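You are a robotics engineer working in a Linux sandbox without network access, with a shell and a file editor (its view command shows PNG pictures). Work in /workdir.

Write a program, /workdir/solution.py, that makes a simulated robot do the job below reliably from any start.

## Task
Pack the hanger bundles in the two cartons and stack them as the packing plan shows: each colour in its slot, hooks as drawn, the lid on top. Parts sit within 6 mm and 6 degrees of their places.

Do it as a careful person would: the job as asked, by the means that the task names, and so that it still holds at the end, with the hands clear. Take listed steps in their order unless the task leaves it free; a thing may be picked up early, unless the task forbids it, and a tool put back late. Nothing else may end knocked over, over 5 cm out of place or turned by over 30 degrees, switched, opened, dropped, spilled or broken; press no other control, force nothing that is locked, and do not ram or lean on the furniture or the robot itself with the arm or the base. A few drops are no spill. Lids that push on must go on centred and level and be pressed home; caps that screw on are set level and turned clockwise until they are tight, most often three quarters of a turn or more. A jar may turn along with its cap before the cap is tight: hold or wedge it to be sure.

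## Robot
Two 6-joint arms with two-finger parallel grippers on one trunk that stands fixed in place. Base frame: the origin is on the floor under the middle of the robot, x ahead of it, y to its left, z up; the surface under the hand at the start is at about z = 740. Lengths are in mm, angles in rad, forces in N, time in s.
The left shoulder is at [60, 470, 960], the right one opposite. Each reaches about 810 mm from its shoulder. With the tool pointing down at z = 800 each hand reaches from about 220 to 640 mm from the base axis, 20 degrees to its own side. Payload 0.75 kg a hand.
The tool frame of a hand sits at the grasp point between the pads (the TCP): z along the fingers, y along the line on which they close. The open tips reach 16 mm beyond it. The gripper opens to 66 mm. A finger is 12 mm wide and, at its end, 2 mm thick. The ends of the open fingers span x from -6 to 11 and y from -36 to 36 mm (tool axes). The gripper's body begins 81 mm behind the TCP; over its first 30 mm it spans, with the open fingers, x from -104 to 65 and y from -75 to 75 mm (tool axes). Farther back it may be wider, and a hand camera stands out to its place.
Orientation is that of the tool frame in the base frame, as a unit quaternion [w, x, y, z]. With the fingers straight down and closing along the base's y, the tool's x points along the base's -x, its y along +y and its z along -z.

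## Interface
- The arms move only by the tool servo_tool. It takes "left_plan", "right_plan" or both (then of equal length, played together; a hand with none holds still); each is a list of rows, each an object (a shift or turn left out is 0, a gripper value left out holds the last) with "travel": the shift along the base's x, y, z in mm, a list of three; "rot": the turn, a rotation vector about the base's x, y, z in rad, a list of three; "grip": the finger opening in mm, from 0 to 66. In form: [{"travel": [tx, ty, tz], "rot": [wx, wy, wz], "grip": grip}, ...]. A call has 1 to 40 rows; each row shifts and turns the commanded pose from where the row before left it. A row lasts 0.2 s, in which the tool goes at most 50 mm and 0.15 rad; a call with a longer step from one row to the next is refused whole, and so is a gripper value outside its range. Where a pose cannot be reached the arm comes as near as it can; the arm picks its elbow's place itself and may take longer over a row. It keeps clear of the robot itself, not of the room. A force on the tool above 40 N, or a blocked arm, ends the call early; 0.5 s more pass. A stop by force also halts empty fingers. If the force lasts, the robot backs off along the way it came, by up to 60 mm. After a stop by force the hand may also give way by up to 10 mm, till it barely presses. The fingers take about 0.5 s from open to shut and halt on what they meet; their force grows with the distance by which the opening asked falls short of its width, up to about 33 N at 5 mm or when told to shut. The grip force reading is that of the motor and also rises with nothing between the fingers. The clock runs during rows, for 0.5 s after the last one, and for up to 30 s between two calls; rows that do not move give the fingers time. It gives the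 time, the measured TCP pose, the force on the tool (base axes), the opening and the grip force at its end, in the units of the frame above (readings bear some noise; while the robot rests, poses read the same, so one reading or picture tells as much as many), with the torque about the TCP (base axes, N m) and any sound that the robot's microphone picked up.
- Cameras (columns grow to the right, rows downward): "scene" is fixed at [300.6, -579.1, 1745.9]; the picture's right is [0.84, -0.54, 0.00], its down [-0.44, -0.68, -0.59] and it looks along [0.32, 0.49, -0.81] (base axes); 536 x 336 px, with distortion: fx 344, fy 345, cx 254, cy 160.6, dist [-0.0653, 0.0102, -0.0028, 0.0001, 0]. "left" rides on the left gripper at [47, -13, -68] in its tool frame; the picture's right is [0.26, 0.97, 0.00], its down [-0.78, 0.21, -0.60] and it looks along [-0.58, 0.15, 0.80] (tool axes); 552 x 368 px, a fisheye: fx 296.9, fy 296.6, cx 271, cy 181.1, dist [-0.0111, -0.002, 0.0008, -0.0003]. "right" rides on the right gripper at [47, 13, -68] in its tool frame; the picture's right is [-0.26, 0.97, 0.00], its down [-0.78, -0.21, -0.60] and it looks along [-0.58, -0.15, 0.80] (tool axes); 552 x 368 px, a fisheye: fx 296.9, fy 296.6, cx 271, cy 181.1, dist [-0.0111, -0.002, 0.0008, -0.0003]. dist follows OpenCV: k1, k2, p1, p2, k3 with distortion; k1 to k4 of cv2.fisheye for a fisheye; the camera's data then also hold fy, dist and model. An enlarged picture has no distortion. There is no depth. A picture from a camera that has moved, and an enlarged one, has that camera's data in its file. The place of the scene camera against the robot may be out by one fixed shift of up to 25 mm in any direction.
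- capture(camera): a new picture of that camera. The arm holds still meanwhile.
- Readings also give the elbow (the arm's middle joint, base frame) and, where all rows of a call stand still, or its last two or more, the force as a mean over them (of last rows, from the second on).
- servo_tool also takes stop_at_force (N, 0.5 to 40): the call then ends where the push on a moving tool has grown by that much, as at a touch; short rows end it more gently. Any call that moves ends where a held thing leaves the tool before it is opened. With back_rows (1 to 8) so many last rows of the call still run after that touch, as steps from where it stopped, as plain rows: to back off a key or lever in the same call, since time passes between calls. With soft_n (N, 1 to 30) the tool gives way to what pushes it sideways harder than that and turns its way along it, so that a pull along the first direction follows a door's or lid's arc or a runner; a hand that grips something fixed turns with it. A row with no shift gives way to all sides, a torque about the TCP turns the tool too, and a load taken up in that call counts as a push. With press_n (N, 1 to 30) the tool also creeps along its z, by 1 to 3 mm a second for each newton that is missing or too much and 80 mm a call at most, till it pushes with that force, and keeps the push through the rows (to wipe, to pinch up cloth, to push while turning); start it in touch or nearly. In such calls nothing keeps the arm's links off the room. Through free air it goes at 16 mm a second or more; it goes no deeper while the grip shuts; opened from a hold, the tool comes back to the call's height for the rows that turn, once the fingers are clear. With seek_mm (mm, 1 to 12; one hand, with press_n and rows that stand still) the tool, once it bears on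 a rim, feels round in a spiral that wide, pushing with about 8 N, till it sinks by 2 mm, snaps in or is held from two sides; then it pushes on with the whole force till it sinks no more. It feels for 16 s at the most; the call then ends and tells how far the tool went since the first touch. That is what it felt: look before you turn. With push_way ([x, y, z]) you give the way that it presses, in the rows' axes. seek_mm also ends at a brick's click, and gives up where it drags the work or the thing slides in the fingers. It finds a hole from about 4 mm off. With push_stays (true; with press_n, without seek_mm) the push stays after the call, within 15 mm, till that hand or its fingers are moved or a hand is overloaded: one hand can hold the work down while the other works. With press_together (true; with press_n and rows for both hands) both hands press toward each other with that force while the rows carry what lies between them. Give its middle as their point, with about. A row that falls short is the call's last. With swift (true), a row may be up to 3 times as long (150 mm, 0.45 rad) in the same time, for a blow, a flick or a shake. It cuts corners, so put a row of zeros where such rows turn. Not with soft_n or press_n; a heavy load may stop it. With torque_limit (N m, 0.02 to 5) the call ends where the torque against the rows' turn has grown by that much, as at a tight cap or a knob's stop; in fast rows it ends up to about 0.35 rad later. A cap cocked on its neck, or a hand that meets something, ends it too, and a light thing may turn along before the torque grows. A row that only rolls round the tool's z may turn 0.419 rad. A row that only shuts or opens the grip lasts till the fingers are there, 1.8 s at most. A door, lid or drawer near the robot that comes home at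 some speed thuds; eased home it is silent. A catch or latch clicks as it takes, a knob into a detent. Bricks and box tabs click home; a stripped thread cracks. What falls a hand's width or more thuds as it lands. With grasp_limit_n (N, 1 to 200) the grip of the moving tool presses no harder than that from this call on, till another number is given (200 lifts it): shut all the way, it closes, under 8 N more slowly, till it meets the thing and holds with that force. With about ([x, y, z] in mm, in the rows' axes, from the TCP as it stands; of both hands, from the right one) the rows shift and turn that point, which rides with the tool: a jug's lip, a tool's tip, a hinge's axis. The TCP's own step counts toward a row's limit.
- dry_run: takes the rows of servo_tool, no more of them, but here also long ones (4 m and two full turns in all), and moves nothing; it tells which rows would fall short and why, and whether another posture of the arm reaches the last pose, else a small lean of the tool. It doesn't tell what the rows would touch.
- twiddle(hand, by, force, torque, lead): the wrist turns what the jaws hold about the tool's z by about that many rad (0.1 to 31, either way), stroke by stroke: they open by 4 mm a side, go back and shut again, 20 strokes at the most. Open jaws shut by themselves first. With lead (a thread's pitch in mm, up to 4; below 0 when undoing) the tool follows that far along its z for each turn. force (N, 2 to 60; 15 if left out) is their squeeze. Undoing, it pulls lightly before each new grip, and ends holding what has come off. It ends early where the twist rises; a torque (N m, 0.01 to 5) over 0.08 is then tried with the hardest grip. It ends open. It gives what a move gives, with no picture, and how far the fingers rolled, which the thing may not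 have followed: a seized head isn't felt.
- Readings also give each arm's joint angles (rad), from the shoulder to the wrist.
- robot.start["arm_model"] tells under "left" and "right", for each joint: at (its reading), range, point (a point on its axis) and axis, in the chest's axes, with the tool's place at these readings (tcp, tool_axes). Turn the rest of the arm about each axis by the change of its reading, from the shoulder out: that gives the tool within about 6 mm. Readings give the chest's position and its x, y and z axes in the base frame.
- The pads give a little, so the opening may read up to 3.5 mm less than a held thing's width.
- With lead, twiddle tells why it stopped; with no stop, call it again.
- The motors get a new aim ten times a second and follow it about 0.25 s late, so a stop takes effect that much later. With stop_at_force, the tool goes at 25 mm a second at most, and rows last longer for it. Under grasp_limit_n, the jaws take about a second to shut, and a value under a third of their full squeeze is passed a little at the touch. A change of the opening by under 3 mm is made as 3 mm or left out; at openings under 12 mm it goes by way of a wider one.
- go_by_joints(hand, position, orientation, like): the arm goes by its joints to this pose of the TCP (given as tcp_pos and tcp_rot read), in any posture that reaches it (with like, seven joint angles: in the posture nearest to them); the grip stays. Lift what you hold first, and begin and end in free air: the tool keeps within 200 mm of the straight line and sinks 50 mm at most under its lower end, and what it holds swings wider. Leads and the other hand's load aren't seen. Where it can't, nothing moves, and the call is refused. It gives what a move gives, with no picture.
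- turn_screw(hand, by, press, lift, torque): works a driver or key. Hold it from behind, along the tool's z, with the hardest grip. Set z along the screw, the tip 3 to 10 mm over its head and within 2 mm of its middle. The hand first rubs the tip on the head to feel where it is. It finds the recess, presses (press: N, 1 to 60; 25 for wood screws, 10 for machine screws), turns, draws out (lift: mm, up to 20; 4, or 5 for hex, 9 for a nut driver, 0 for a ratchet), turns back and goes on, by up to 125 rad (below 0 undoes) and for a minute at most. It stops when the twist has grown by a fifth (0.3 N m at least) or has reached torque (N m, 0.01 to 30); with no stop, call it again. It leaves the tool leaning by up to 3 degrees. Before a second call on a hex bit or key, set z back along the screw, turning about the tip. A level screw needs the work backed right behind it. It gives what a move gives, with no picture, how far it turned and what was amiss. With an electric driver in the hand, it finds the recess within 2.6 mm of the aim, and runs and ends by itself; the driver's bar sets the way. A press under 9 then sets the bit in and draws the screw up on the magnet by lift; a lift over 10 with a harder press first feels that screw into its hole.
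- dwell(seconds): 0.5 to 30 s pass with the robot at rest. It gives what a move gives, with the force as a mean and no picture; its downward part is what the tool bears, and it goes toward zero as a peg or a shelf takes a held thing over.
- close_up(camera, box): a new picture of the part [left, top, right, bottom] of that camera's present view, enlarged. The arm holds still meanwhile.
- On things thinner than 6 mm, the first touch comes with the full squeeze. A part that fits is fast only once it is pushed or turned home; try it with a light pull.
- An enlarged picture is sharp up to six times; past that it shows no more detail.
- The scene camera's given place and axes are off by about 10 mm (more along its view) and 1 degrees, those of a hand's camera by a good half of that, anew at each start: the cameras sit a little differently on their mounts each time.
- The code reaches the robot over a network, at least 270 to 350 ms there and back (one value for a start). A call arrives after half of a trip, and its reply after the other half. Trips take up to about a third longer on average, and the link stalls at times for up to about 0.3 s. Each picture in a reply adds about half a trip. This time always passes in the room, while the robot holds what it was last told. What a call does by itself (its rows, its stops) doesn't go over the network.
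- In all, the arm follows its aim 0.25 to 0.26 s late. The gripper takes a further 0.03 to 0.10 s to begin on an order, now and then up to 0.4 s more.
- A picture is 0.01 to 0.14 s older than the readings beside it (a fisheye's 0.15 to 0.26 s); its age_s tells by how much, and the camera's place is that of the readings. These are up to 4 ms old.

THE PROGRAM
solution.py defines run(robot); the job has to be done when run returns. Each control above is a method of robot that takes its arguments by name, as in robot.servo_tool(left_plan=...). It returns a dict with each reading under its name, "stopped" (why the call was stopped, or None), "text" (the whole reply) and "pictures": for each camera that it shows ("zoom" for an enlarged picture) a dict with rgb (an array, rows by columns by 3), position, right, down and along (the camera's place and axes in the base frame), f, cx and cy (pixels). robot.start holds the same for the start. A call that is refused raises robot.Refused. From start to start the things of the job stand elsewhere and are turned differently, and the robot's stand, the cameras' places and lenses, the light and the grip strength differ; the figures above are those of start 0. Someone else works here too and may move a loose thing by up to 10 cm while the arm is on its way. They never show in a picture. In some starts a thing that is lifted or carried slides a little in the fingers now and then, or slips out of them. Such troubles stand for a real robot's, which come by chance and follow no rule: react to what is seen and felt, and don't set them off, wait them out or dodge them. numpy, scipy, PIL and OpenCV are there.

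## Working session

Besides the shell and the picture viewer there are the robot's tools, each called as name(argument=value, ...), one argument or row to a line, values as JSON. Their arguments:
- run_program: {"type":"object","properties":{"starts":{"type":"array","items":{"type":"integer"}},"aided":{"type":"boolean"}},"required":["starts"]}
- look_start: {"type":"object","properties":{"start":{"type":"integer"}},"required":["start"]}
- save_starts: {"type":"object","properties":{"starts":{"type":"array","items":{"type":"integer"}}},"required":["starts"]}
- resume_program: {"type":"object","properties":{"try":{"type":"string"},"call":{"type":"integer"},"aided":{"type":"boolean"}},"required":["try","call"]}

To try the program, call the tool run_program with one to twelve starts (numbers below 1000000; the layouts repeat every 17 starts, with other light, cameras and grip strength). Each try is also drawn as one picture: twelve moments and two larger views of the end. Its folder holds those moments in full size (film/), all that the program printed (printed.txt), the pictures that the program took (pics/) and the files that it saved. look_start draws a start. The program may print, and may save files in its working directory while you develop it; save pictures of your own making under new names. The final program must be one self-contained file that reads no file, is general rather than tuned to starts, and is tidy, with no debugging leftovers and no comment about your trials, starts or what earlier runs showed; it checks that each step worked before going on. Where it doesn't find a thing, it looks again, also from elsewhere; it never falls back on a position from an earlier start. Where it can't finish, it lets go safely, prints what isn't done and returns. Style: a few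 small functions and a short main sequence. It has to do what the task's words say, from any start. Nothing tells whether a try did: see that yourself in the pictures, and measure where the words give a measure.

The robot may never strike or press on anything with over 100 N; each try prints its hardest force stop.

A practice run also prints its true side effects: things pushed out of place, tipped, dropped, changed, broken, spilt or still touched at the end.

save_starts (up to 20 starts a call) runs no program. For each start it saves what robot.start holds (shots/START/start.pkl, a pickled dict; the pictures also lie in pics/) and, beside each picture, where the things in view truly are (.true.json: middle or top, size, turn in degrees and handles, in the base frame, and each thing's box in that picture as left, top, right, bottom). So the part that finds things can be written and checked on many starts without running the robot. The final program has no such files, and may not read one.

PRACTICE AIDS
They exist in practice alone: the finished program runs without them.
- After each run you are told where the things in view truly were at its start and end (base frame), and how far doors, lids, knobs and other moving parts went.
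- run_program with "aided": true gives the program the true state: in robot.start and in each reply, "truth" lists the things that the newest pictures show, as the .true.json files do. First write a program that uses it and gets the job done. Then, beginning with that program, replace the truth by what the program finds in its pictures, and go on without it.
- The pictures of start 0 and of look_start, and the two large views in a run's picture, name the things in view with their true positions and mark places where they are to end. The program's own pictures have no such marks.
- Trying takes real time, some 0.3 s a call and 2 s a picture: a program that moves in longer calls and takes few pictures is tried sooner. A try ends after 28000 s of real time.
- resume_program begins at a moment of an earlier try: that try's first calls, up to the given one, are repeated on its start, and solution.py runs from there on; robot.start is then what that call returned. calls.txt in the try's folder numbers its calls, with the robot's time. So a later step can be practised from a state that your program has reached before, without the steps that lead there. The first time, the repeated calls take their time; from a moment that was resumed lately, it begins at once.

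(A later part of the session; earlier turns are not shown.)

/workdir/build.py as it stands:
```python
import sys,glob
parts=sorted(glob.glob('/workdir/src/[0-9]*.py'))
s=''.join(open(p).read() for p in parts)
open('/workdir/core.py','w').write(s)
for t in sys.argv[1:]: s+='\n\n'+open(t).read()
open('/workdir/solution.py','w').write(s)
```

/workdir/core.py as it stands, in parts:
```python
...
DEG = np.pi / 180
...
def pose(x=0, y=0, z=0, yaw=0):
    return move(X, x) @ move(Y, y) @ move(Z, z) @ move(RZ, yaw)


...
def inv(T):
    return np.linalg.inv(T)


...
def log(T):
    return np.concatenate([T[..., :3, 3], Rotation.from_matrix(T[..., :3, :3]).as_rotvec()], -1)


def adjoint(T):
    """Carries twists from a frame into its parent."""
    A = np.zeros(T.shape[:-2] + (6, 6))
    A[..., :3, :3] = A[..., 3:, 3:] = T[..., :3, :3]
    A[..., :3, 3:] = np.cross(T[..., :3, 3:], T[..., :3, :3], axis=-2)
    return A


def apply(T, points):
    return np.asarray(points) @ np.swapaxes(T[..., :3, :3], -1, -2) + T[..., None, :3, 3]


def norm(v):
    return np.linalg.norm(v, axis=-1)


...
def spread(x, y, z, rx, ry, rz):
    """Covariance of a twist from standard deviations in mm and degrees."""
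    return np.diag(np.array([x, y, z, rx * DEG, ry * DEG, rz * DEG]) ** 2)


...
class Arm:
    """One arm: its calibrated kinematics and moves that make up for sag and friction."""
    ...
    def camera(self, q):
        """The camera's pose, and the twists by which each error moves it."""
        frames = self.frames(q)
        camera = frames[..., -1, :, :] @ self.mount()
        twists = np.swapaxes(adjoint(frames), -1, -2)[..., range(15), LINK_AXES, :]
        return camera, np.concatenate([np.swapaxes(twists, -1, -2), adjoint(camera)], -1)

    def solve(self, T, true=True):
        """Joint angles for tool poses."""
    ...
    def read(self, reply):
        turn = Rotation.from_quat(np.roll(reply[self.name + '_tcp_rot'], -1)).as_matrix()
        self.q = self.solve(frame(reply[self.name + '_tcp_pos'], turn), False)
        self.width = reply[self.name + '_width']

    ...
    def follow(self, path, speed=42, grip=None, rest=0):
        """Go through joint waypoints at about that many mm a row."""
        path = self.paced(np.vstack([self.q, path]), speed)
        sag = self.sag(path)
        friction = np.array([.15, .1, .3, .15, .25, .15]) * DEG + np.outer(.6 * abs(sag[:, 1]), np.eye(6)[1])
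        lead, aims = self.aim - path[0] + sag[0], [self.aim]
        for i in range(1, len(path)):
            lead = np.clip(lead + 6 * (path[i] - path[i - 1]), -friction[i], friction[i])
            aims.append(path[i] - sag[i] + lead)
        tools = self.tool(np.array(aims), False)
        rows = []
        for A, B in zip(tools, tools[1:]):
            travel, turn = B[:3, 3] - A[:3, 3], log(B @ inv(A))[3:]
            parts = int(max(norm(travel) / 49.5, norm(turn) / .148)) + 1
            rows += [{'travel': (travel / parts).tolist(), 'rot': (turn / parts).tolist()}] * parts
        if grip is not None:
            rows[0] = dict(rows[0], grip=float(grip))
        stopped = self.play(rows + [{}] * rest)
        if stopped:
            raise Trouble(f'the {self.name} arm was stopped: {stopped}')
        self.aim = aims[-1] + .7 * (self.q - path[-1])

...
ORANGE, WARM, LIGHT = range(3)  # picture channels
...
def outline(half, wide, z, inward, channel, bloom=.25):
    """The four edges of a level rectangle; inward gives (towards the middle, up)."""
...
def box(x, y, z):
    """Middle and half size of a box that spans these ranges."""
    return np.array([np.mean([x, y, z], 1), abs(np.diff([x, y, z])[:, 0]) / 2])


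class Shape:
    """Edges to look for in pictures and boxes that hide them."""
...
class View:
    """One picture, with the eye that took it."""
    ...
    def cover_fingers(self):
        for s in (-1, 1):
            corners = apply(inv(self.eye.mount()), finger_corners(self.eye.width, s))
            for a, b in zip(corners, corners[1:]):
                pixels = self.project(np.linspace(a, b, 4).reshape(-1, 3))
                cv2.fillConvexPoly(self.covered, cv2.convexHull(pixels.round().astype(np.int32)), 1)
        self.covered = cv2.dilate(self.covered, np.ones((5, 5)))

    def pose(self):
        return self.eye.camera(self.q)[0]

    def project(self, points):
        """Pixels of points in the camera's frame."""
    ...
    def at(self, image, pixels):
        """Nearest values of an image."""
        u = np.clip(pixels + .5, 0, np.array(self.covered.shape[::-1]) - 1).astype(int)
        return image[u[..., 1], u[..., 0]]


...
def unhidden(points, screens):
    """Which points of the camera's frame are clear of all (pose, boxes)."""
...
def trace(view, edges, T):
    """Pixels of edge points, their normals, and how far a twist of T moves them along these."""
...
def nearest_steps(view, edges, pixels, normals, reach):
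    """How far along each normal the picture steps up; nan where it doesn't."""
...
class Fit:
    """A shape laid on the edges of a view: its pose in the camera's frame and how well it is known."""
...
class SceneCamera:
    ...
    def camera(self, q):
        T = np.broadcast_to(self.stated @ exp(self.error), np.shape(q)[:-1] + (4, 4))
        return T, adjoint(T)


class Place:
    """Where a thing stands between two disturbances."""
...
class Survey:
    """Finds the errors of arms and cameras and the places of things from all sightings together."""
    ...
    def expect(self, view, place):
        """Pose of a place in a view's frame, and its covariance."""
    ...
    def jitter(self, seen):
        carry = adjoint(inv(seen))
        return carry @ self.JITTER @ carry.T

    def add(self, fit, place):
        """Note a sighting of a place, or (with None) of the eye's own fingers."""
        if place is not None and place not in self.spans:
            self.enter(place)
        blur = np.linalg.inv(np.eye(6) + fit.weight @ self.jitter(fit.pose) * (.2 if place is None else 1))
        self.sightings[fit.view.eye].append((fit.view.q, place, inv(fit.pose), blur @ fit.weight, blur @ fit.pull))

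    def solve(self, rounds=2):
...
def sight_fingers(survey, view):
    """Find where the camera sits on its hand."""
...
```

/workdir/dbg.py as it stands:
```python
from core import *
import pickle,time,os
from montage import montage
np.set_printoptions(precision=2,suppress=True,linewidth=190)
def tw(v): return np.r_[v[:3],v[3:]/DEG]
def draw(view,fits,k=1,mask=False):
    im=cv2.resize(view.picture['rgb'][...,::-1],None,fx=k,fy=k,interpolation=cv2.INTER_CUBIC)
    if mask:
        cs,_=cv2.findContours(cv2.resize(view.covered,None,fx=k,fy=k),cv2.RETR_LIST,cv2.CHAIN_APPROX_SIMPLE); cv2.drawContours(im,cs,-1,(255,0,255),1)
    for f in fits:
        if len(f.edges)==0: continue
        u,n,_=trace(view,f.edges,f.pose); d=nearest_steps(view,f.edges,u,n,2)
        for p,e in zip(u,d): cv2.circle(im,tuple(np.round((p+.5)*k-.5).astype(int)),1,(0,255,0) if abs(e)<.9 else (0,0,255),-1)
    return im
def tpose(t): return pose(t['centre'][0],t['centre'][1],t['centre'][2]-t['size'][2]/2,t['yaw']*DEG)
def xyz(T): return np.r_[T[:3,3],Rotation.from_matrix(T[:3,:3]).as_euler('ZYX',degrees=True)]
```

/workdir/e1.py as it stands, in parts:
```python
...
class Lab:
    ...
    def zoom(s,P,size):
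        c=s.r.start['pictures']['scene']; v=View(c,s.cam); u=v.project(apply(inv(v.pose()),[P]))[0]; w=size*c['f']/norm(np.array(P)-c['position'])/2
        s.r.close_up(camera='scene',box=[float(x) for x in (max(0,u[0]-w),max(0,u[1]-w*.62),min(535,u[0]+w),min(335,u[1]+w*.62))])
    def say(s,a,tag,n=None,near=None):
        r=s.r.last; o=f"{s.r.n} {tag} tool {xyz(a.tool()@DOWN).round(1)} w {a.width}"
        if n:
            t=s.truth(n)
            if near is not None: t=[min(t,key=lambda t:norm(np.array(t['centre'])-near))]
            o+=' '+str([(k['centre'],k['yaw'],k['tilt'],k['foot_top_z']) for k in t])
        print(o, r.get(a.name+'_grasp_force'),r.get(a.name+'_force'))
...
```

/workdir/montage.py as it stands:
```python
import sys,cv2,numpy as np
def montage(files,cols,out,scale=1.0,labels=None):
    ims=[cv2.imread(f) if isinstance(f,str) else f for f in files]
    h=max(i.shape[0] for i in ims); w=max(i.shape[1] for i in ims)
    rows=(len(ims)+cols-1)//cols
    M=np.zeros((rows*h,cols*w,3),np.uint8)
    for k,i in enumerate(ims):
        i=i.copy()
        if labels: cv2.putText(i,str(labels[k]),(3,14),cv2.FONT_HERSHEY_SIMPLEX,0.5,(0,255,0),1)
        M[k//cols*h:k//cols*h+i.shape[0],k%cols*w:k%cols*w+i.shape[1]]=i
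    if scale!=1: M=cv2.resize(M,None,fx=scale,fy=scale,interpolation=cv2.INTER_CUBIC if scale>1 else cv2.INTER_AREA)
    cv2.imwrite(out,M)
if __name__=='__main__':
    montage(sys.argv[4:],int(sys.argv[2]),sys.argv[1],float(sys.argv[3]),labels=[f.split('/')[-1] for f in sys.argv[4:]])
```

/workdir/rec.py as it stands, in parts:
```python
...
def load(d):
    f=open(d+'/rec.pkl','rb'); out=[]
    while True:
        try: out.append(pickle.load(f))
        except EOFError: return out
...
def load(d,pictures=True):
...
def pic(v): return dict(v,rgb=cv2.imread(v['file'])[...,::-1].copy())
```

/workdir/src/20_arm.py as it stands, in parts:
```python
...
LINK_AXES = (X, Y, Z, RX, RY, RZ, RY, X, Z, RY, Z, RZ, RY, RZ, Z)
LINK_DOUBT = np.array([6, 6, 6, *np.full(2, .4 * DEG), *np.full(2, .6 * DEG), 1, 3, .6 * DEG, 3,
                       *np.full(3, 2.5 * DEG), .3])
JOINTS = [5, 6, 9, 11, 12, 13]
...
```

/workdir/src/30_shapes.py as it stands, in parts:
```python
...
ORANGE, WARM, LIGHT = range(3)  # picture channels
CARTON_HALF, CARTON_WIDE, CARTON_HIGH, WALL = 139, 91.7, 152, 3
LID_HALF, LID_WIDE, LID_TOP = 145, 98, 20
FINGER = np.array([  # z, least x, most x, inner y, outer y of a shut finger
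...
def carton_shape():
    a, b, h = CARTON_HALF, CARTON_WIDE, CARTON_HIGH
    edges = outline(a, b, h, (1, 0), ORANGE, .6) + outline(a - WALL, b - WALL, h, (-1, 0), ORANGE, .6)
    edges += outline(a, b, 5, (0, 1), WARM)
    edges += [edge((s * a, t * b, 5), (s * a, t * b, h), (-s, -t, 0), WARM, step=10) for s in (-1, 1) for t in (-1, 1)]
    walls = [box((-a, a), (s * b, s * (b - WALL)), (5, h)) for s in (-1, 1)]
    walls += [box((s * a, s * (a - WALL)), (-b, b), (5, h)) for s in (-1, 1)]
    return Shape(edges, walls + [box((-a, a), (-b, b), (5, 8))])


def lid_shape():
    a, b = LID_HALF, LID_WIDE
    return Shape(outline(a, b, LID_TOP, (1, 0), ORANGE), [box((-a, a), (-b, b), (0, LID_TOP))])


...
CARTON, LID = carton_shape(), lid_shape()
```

View /workdir/v/a.png

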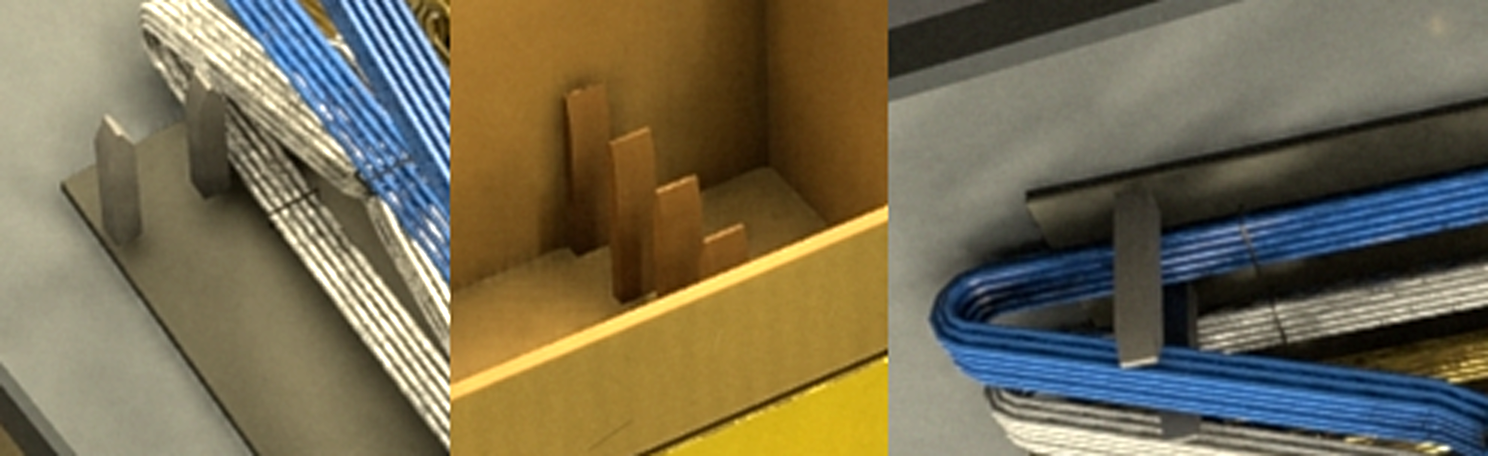

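```bash
cd /workdir; sed -i 's/^SOFTNESS = .*/SOFTNESS = np.array([0, .2, .09, .5, .4, .5]) * DEG \/ 1000  # rad per N mm/; s/friction = np.array(\[.15, .1, .3, .15, .25, .15\]) \* DEG + np.outer(.6 \*/friction = np.array([.14, .3, .42, .12, .21, .18]) * DEG + np.outer(.58 */' src/20_arm.py; python3 build.py; cat > t10.py <<'E'
from dbg import *
import core,rec,sys
def views(d):
    if os.path.exists(d+'/log.pkl'):
        L=pickle.load(open(d+'/log.pkl','rb')); st=pickle.load(open(f"shots/{d.split('start')[1]}/start.pkl",'rb'))
        return st,[(l['r']['pictures'][l['h']],l['h'],l['last']) for l in L if l['kind']=='pic' and l['cam']!='scene']
    L=rec.load(d); out=[]; last=L[0][3]
    for n,name,kw,r in L:
        if name=='servo_tool': last=r
        if name=='capture' and kw['camera']!='scene': out.append((rec.pic(r['pictures'][kw['camera']]),kw['camera'],last))
    return L[0][3],out
names=['CARTON_HALF','CARTON_WIDE','WALL','LID_HALF','LID_WIDE','LID_TOP','z0','b_out','b_in','b_sil','b_lid']
def shapes(p):
    a,b,w,la,lb,lt,z0,b0,b1,b2,b3=p; h=152
    def ol(*k):
        o=outline(*k); return o
    core_edge=core.edge
    def fixed(A,B,inward,ch,bloom=.25,step=6,trim=3):
        L=norm(np.array(B,float)-A); return core_edge(A,B,inward,ch,bloom,L/(round(L/50)*8+.5),trim)
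    core.edge=fixed
    e=outline(a,b,h,(1,0),ORANGE,b0)+outline(a-w,b-w,h,(-1,0),ORANGE,b1)+outline(a,b,z0,(0,1),WARM,b2)+[fixed((s*a,t*b,10),(s*a,t*b,h),(-s,-t,0),WARM,b2) for s in (-1,1) for t in (-1,1)]
    walls=[box((-a,a),(s*b,s*(b-w)),(z0,h)) for s in (-1,1)]+[box((s*a,s*(a-w)),(-b,b),(z0,h)) for s in (-1,1)]
    o=Shape(e,walls+[box((-a,a),(-b,b),(z0,z0+3))]),Shape(outline(la,lb,lt,(1,0),ORANGE,b3),[box((-la,la),(-lb,lb),(0,lt))]); core.edge=core_edge; return o
def run(d,p):
    st,V=views(d)
    class R: start=st
    arms={h:Arm(R,h) for h in ('left','right')}
    for a in arms.values():
        for k in (7,8,10): a.doubt[k,k]=1/.2**2
    S=Survey(list(arms.values())); tr=V[0][2]['truth']; sh=shapes(p)
    B={t['name']:(Place(tpose(t),spread(.4,.4,.1,.02,.02,.3)),int('lid' in t['name'])) for t in tr if 'carton' in t['name']}; O=[]
    for c,h,r in V:
        a=arms[h]; a.read(r); v=View(c,a)
        if a.width>40: sight_fingers(S,v); S.solve()
        v.cover_fingers()
        for n,(pl,k) in B.items():
            t=[t for t in r['truth'] if t['name']==n]
            if not t or abs(tpose(t[0])-pl.first).max()>.01: continue
            Z,cov=S.expect(v,pl); f=Fit(v,sh[k],Z,cov,[(inv(v.pose())@p2.pose(),sh[k2].boxes) for p2,k2 in B.values() if p2 is not pl])
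            if f.share>.6 and f.count>50: S.add(f,pl); S.solve(); O.append((v,pl,k,f))
    # linear system in dims with everything else marginalised
    n=len(p); H=np.zeros((S.size+n,)*2); g=np.zeros(S.size+n)
    for u,sp in S.spans.items(): H[np.ix_(sp,sp)]=u.doubt; g[sp]=u.doubt@u.error
    D=[shapes(p+e*.05) for e in np.eye(n)]
    for v,pl,k,f in O:
        idx=[np.flatnonzero((sh[k].edges==e).all(1))[0] for e in f.edges]
        u,nn,mv=trace(v,f.edges,f.pose); gap=nearest_steps(v,f.edges,u,nn,2); ok=abs(gap)<1.8; tgt=u+nn*gap[:,None]
        C,twi=v.eye.camera(v.q); T=pl.pose(); Z=inv(C)@T; u,nn,mv=trace(v,f.edges,Z); r=((u-tgt)*nn).sum(1)
        Jd=np.array([((trace(v,s[k].edges[idx],Z)[0]-u)*nn).sum(1)/.05 for s in D]).T
        J=np.c_[mv@(-adjoint(inv(T))@twi),mv,Jd][ok]; r=r[ok]; mv=mv[ok]; w=1/(1+(gap[ok]/.7)**2)/1.0**2
        W=np.linalg.inv(np.diag(1/w)+mv@S.jitter(Z)@mv.T); sp=np.r_[S.spans[v.eye],S.spans[pl],S.size+np.arange(n)]
        H[np.ix_(sp,sp)]+=J.T@W@J; g[sp]+=J.T@W@r
    H[-n:,-n:]+=np.eye(n)*.01; x=-np.linalg.solve(H,g); print(d,len(O),(p+x[-n:]).round(2)); return p+x[-n:]
if __name__=='__main__':
    p=np.array([139,91.7,3,145,98,24,5,.6,.6,.25,.25]); print(names)
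    for it in range(2):
        p=np.median([run('runs/'+d,p) for d in ('007_start14','007_start2','010_start14','010_start3','010_start1')],0)
E
python3 t10.py
```

```text
['CARTON_HALF', 'CARTON_WIDE', 'WALL', 'LID_HALF', 'LID_WIDE', 'LID_TOP', 'z0', 'b_out', 'b_in', 'b_sil', 'b_lid']
runs/007_start14 177 [137.59  90.69   2.94 144.92  97.94  25.38   6.99   0.93   0.73   0.38   0.06]
runs/007_start2 176 [137.59  90.75   2.85 145.03  97.97  25.78   7.55   0.9    0.8    0.38   0.05]
runs/010_start14 46 [137.64  90.51   2.69 144.8   97.85  24.61   6.67   0.99   0.82   0.38   0.14]
runs/010_start3 21 [137.51  90.74   2.65 144.35  97.42  26.23   7.31   0.99   0.93   0.51   0.2 ]
runs/010_start1 14 [137.02  90.09   3.06 143.94  97.45  24.21   8.03   1.27   0.52   0.78   0.32]
runs/007_start14 177 [137.51  90.63   2.87 144.93  97.92  25.46   7.26   0.97   0.78   0.37   0.06]
runs/007_start2 176 [137.52  90.69   2.78 144.96  97.93  25.88   7.75   0.95   0.85   0.37   0.05]
runs/010_start14 46 [137.68  90.53   2.59 144.86  97.91  24.63   6.83   1.01   0.91   0.34   0.11]
runs/010_start3 21 [137.47  90.78   2.73 144.38  97.45  25.81   7.83   0.99   0.95   0.34   0.24]
runs/010_start1 14 [137.15  90.28   2.98 142.93  96.93  24.38   8.     1.18   0.72   0.56   0.47]
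```

```bash
cd /workdir; python3 - <<'E'
s=open('src/30_shapes.py').read()
s=s.replace("= 139, 91.7, 152, 3","= 137.5, 90.65, 152, 2.8").replace("145, 98, 20","145, 98, 25.3").replace("(1, 0), ORANGE, .6) + outline(a - WALL, b - WALL, h, (-1, 0), ORANGE, .6)","(1, 0), ORANGE, .9) + outline(a - WALL, b - WALL, h, (-1, 0), ORANGE, .8)")
s=s.replace("outline(a, b, 5,","outline(a, b, 7.5,").replace("t * b, 5)","t * b, 7.5)").replace("(5, h)","(7.5, h)").replace("(5, 8)","(7.5, 10)").replace("bloom=.25","bloom=.35").replace("(1, 0), ORANGE), [box","(1, 0), ORANGE, .1), [box")
open('src/30_shapes.py','w').write(s)
s=open('src/20_arm.py').read()
s=s.replace("""*np.full(2, .6 * DEG), 1, 3, .6 * DEG, 3,
                       *np.full(3, 2.5 * DEG), .3])""","""*np.full(2, .6 * DEG), .5, .7, .6 * DEG, .7,
                       *np.full(3, 2.5 * DEG), .3])""")
open('src/20_arm.py','w').write(s)
E
python3 build.py; cat >> dbg.py <<'E'
import rec
def calibrated(d,verbose=False):
    """aided recording -> survey, list of (n, view, truth)"""
    L=rec.load(d)
    class R: start=L[0][3]
    arms={h:Arm(R,h) for h in ('left','right')}; cam=SceneCamera(R.start['pictures']['scene']); S=Survey(list(arms.values())+[cam]); last=R.start; B={}; out=[]
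    for n,name,kw,r in L:
        if name=='servo_tool': last=r
        if name not in ('capture','close_up'): continue
        h=kw['camera']; a=arms.get(h,cam)
        if h in arms: a.read(last)
        v=View(rec.pic(list(r['pictures'].values())[0]),a); v.width=getattr(a,'width',0); v.n=n; v.truth=r['truth']; out.append(v)
        if h in arms:
            if a.width>40 and name=='capture': sight_fingers(S,v); S.solve()
            v.cover_fingers()
        now=[]
        for t in r['truth']:
            if 'carton' in t['name'] and t['tilt']==0 and t['foot_top_z'][0] in (740,884,870):
                k=(t['name'],*t['centre'],t['yaw']); B.setdefault(k,(Place(tpose(t),spread(.4,.4,.2,.02,.02,.3)),LID if 'lid' in t['name'] else CARTON)); now.append(B[k])
        for pl,sh in now:
            Z,cov=S.expect(v,pl); f=Fit(v,sh,Z,cov,[(inv(v.pose())@p2.pose(),s2.boxes) for p2,s2 in now if p2 is not pl])
            if f.share>.6 and f.count>50: S.add(f,pl); S.solve()
    return S,out
def rectify(v,T,us,vs,ax=(0,2),level=0,gain=1):
    P=np.full((len(vs),len(us),3),float(level)); P[...,ax[0]]=us[None]; P[...,ax[1]]=vs[:,None]
    u=v.project(apply(inv(v.pose())@T,P)).astype(np.float32); im=cv2.remap(v.picture['rgb'][...,::-1],u,None,cv2.INTER_CUBIC); im=np.clip(im*float(gain),0,255).astype(np.uint8)
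    for g in range(-200,201,20):
        for arr,vert in ((us,1),(vs,0)):
            i=int(np.argmin(abs(arr-g)))
            if abs(arr[i]-g)<.3:
                sl=(slice(None,None,3),i) if vert else (i,slice(None,None,3)); im[sl]=(0,255,0) if g else (0,0,255)
                cv2.putText(im,str(g),(i+2,10) if vert else (0,i-2),0,.4,(0,255,255))
    return im
E
python3 - <<'E'
from dbg import *
S,V=calibrated('runs/010_start14'); ims=[]
print([ (v.n,v.picture['file'][-13:]) for v in V][12:])
for v in V:
    if v.picture['file'][-12:] in ('038_zoom.png','041_zoom.png'):
        t=min([t for t in v.truth if 'blue' in t['name']],key=lambda t:t['centre'][0]+1000*(t['centre'][1]>0)); ims.append(rectify(v,tpose(t),np.arange(-145,145,.2),np.arange(140,-10,-.2),level=-6.8,gain=2))
montage(ims,1,'v/a.png')
E
```

```text
[(29, '037_right.png'), (30, '/038_zoom.png'), (32, '040_right.png'), (33, '/041_zoom.png'), (35, '044_right.png'), (37, '047_right.png'), (41, '052_right.png'), (43, '054_right.png'), (45, '057_right.png'), (48, '061_right.png'), (49, '/062_zoom.png'), (51, '064_right.png'), (52, '/065_zoom.png'), (54, '/068_left.png'), (63, '079_right.png'), (66, '083_right.png'), (68, '085_right.png'), (70, '088_right.png'), (73, '091_right.png'), (74, '/092_zoom.png'), (76, '095_right.png'), (77, '/096_zoom.png'), (79, '/098_left.png'), (90, '111_right.png')]
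```

View /workdir/v/a.png

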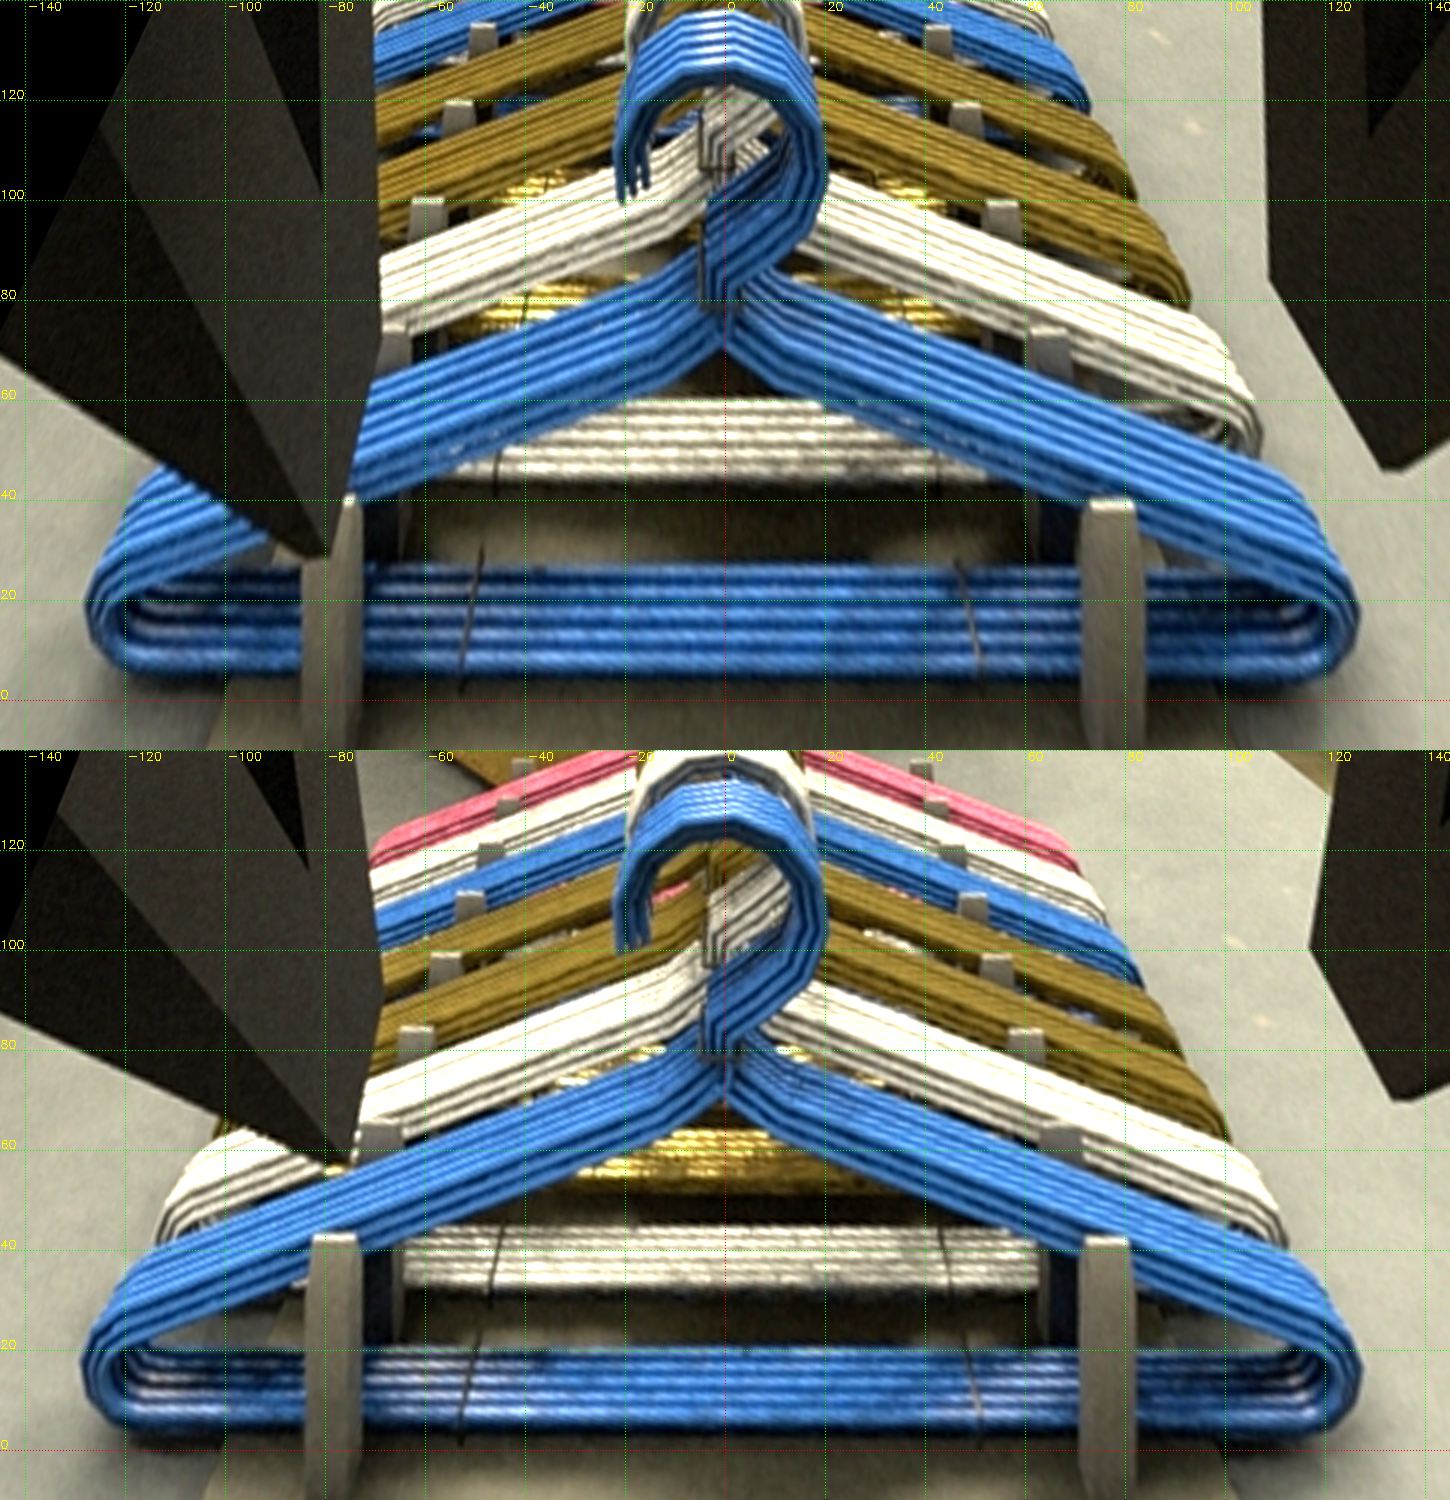

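```bash
cd /workdir
python3 - <<'E'
from dbg import *
ims=[]
for d in ('runs/010_start14','runs/010_start2','runs/010_start1'):
  S,V=calibrated(d)
  for v in V:
    t=[t for t in v.truth if 'yellow' in t['name']]
    if not t or v.eye.name=='scene' or t[0]['tilt']: continue
    T=tpose(t[0]); e=(inv(T)@v.pose())[:3,3]
    for sx in (-1,1):
        P=np.array([[sx*78,y,z] for y in (-60,0,60) for z in (30,65)]); C=apply(inv(v.pose())@T,P)
        ok=unhidden(C,[(inv(v.pose())@T,CARTON.boxes)])&(v.at(v.covered,v.project(C))==0)
        if ok.sum()>=4 and abs(e[0]-sx*78)>100: ims.append((norm(e-P[3]),rectify(v,T,np.arange(-95,95,.25),np.arange(90,-5,-.25),ax=(1,2),level=sx*78+6*np.sign(e[0]-sx*78),gain=1.5))); print(d,v.n,e,sx)
ims.sort(key=lambda t:t[0]); montage([i for _,i in ims[:6]],2,'v/a.png')
S,V=calibrated('runs/010_start3'); ims=[]
for v in V:
    t=[t for t in v.truth if 'lid' in t['name']]
    if v.n in (16,18,20,23): T=tpose(t[0]); ims.append(rectify(v,T,np.arange(-200,200,.6),np.arange(400,-120,-.6),ax=(0,1),level=48)); print((inv(T)@v.pose())[:3,3])
ims=ims[:3]+[v.picture['rgb'][...,::-1] for v in V if v.n>25 and v.n!=39][:6]
montage(ims[:3],3,'v/b.png'); montage(ims[3:],3,'v/c.png')
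E
```

```text
runs/010_start14 12 [-195.2   160.13  332.79] -1
runs/010_start14 12 [-195.2   160.13  332.79] 1
runs/010_start14 54 [-309.3   116.78  349.15] 1
runs/010_start14 79 [-307.46  117.42  353.54] 1
runs/010_start2 37 [-130.1    39.28  236.41] 1
runs/010_start2 51 [-130.86   35.32  254.59] 1
runs/010_start1 11 [ -88.52 -182.01  336.9 ] 1
runs/010_start1 33 [  40.37 -102.29  390.51] -1
runs/010_start1 43 [  40.72 -102.34  405.9 ] -1
[ -39.53 -124.22  278.99]
[   5.42 -127.7   278.54]
[  27.5  -106.12  277.07]
[-86.32 -14.89 110.23]
```

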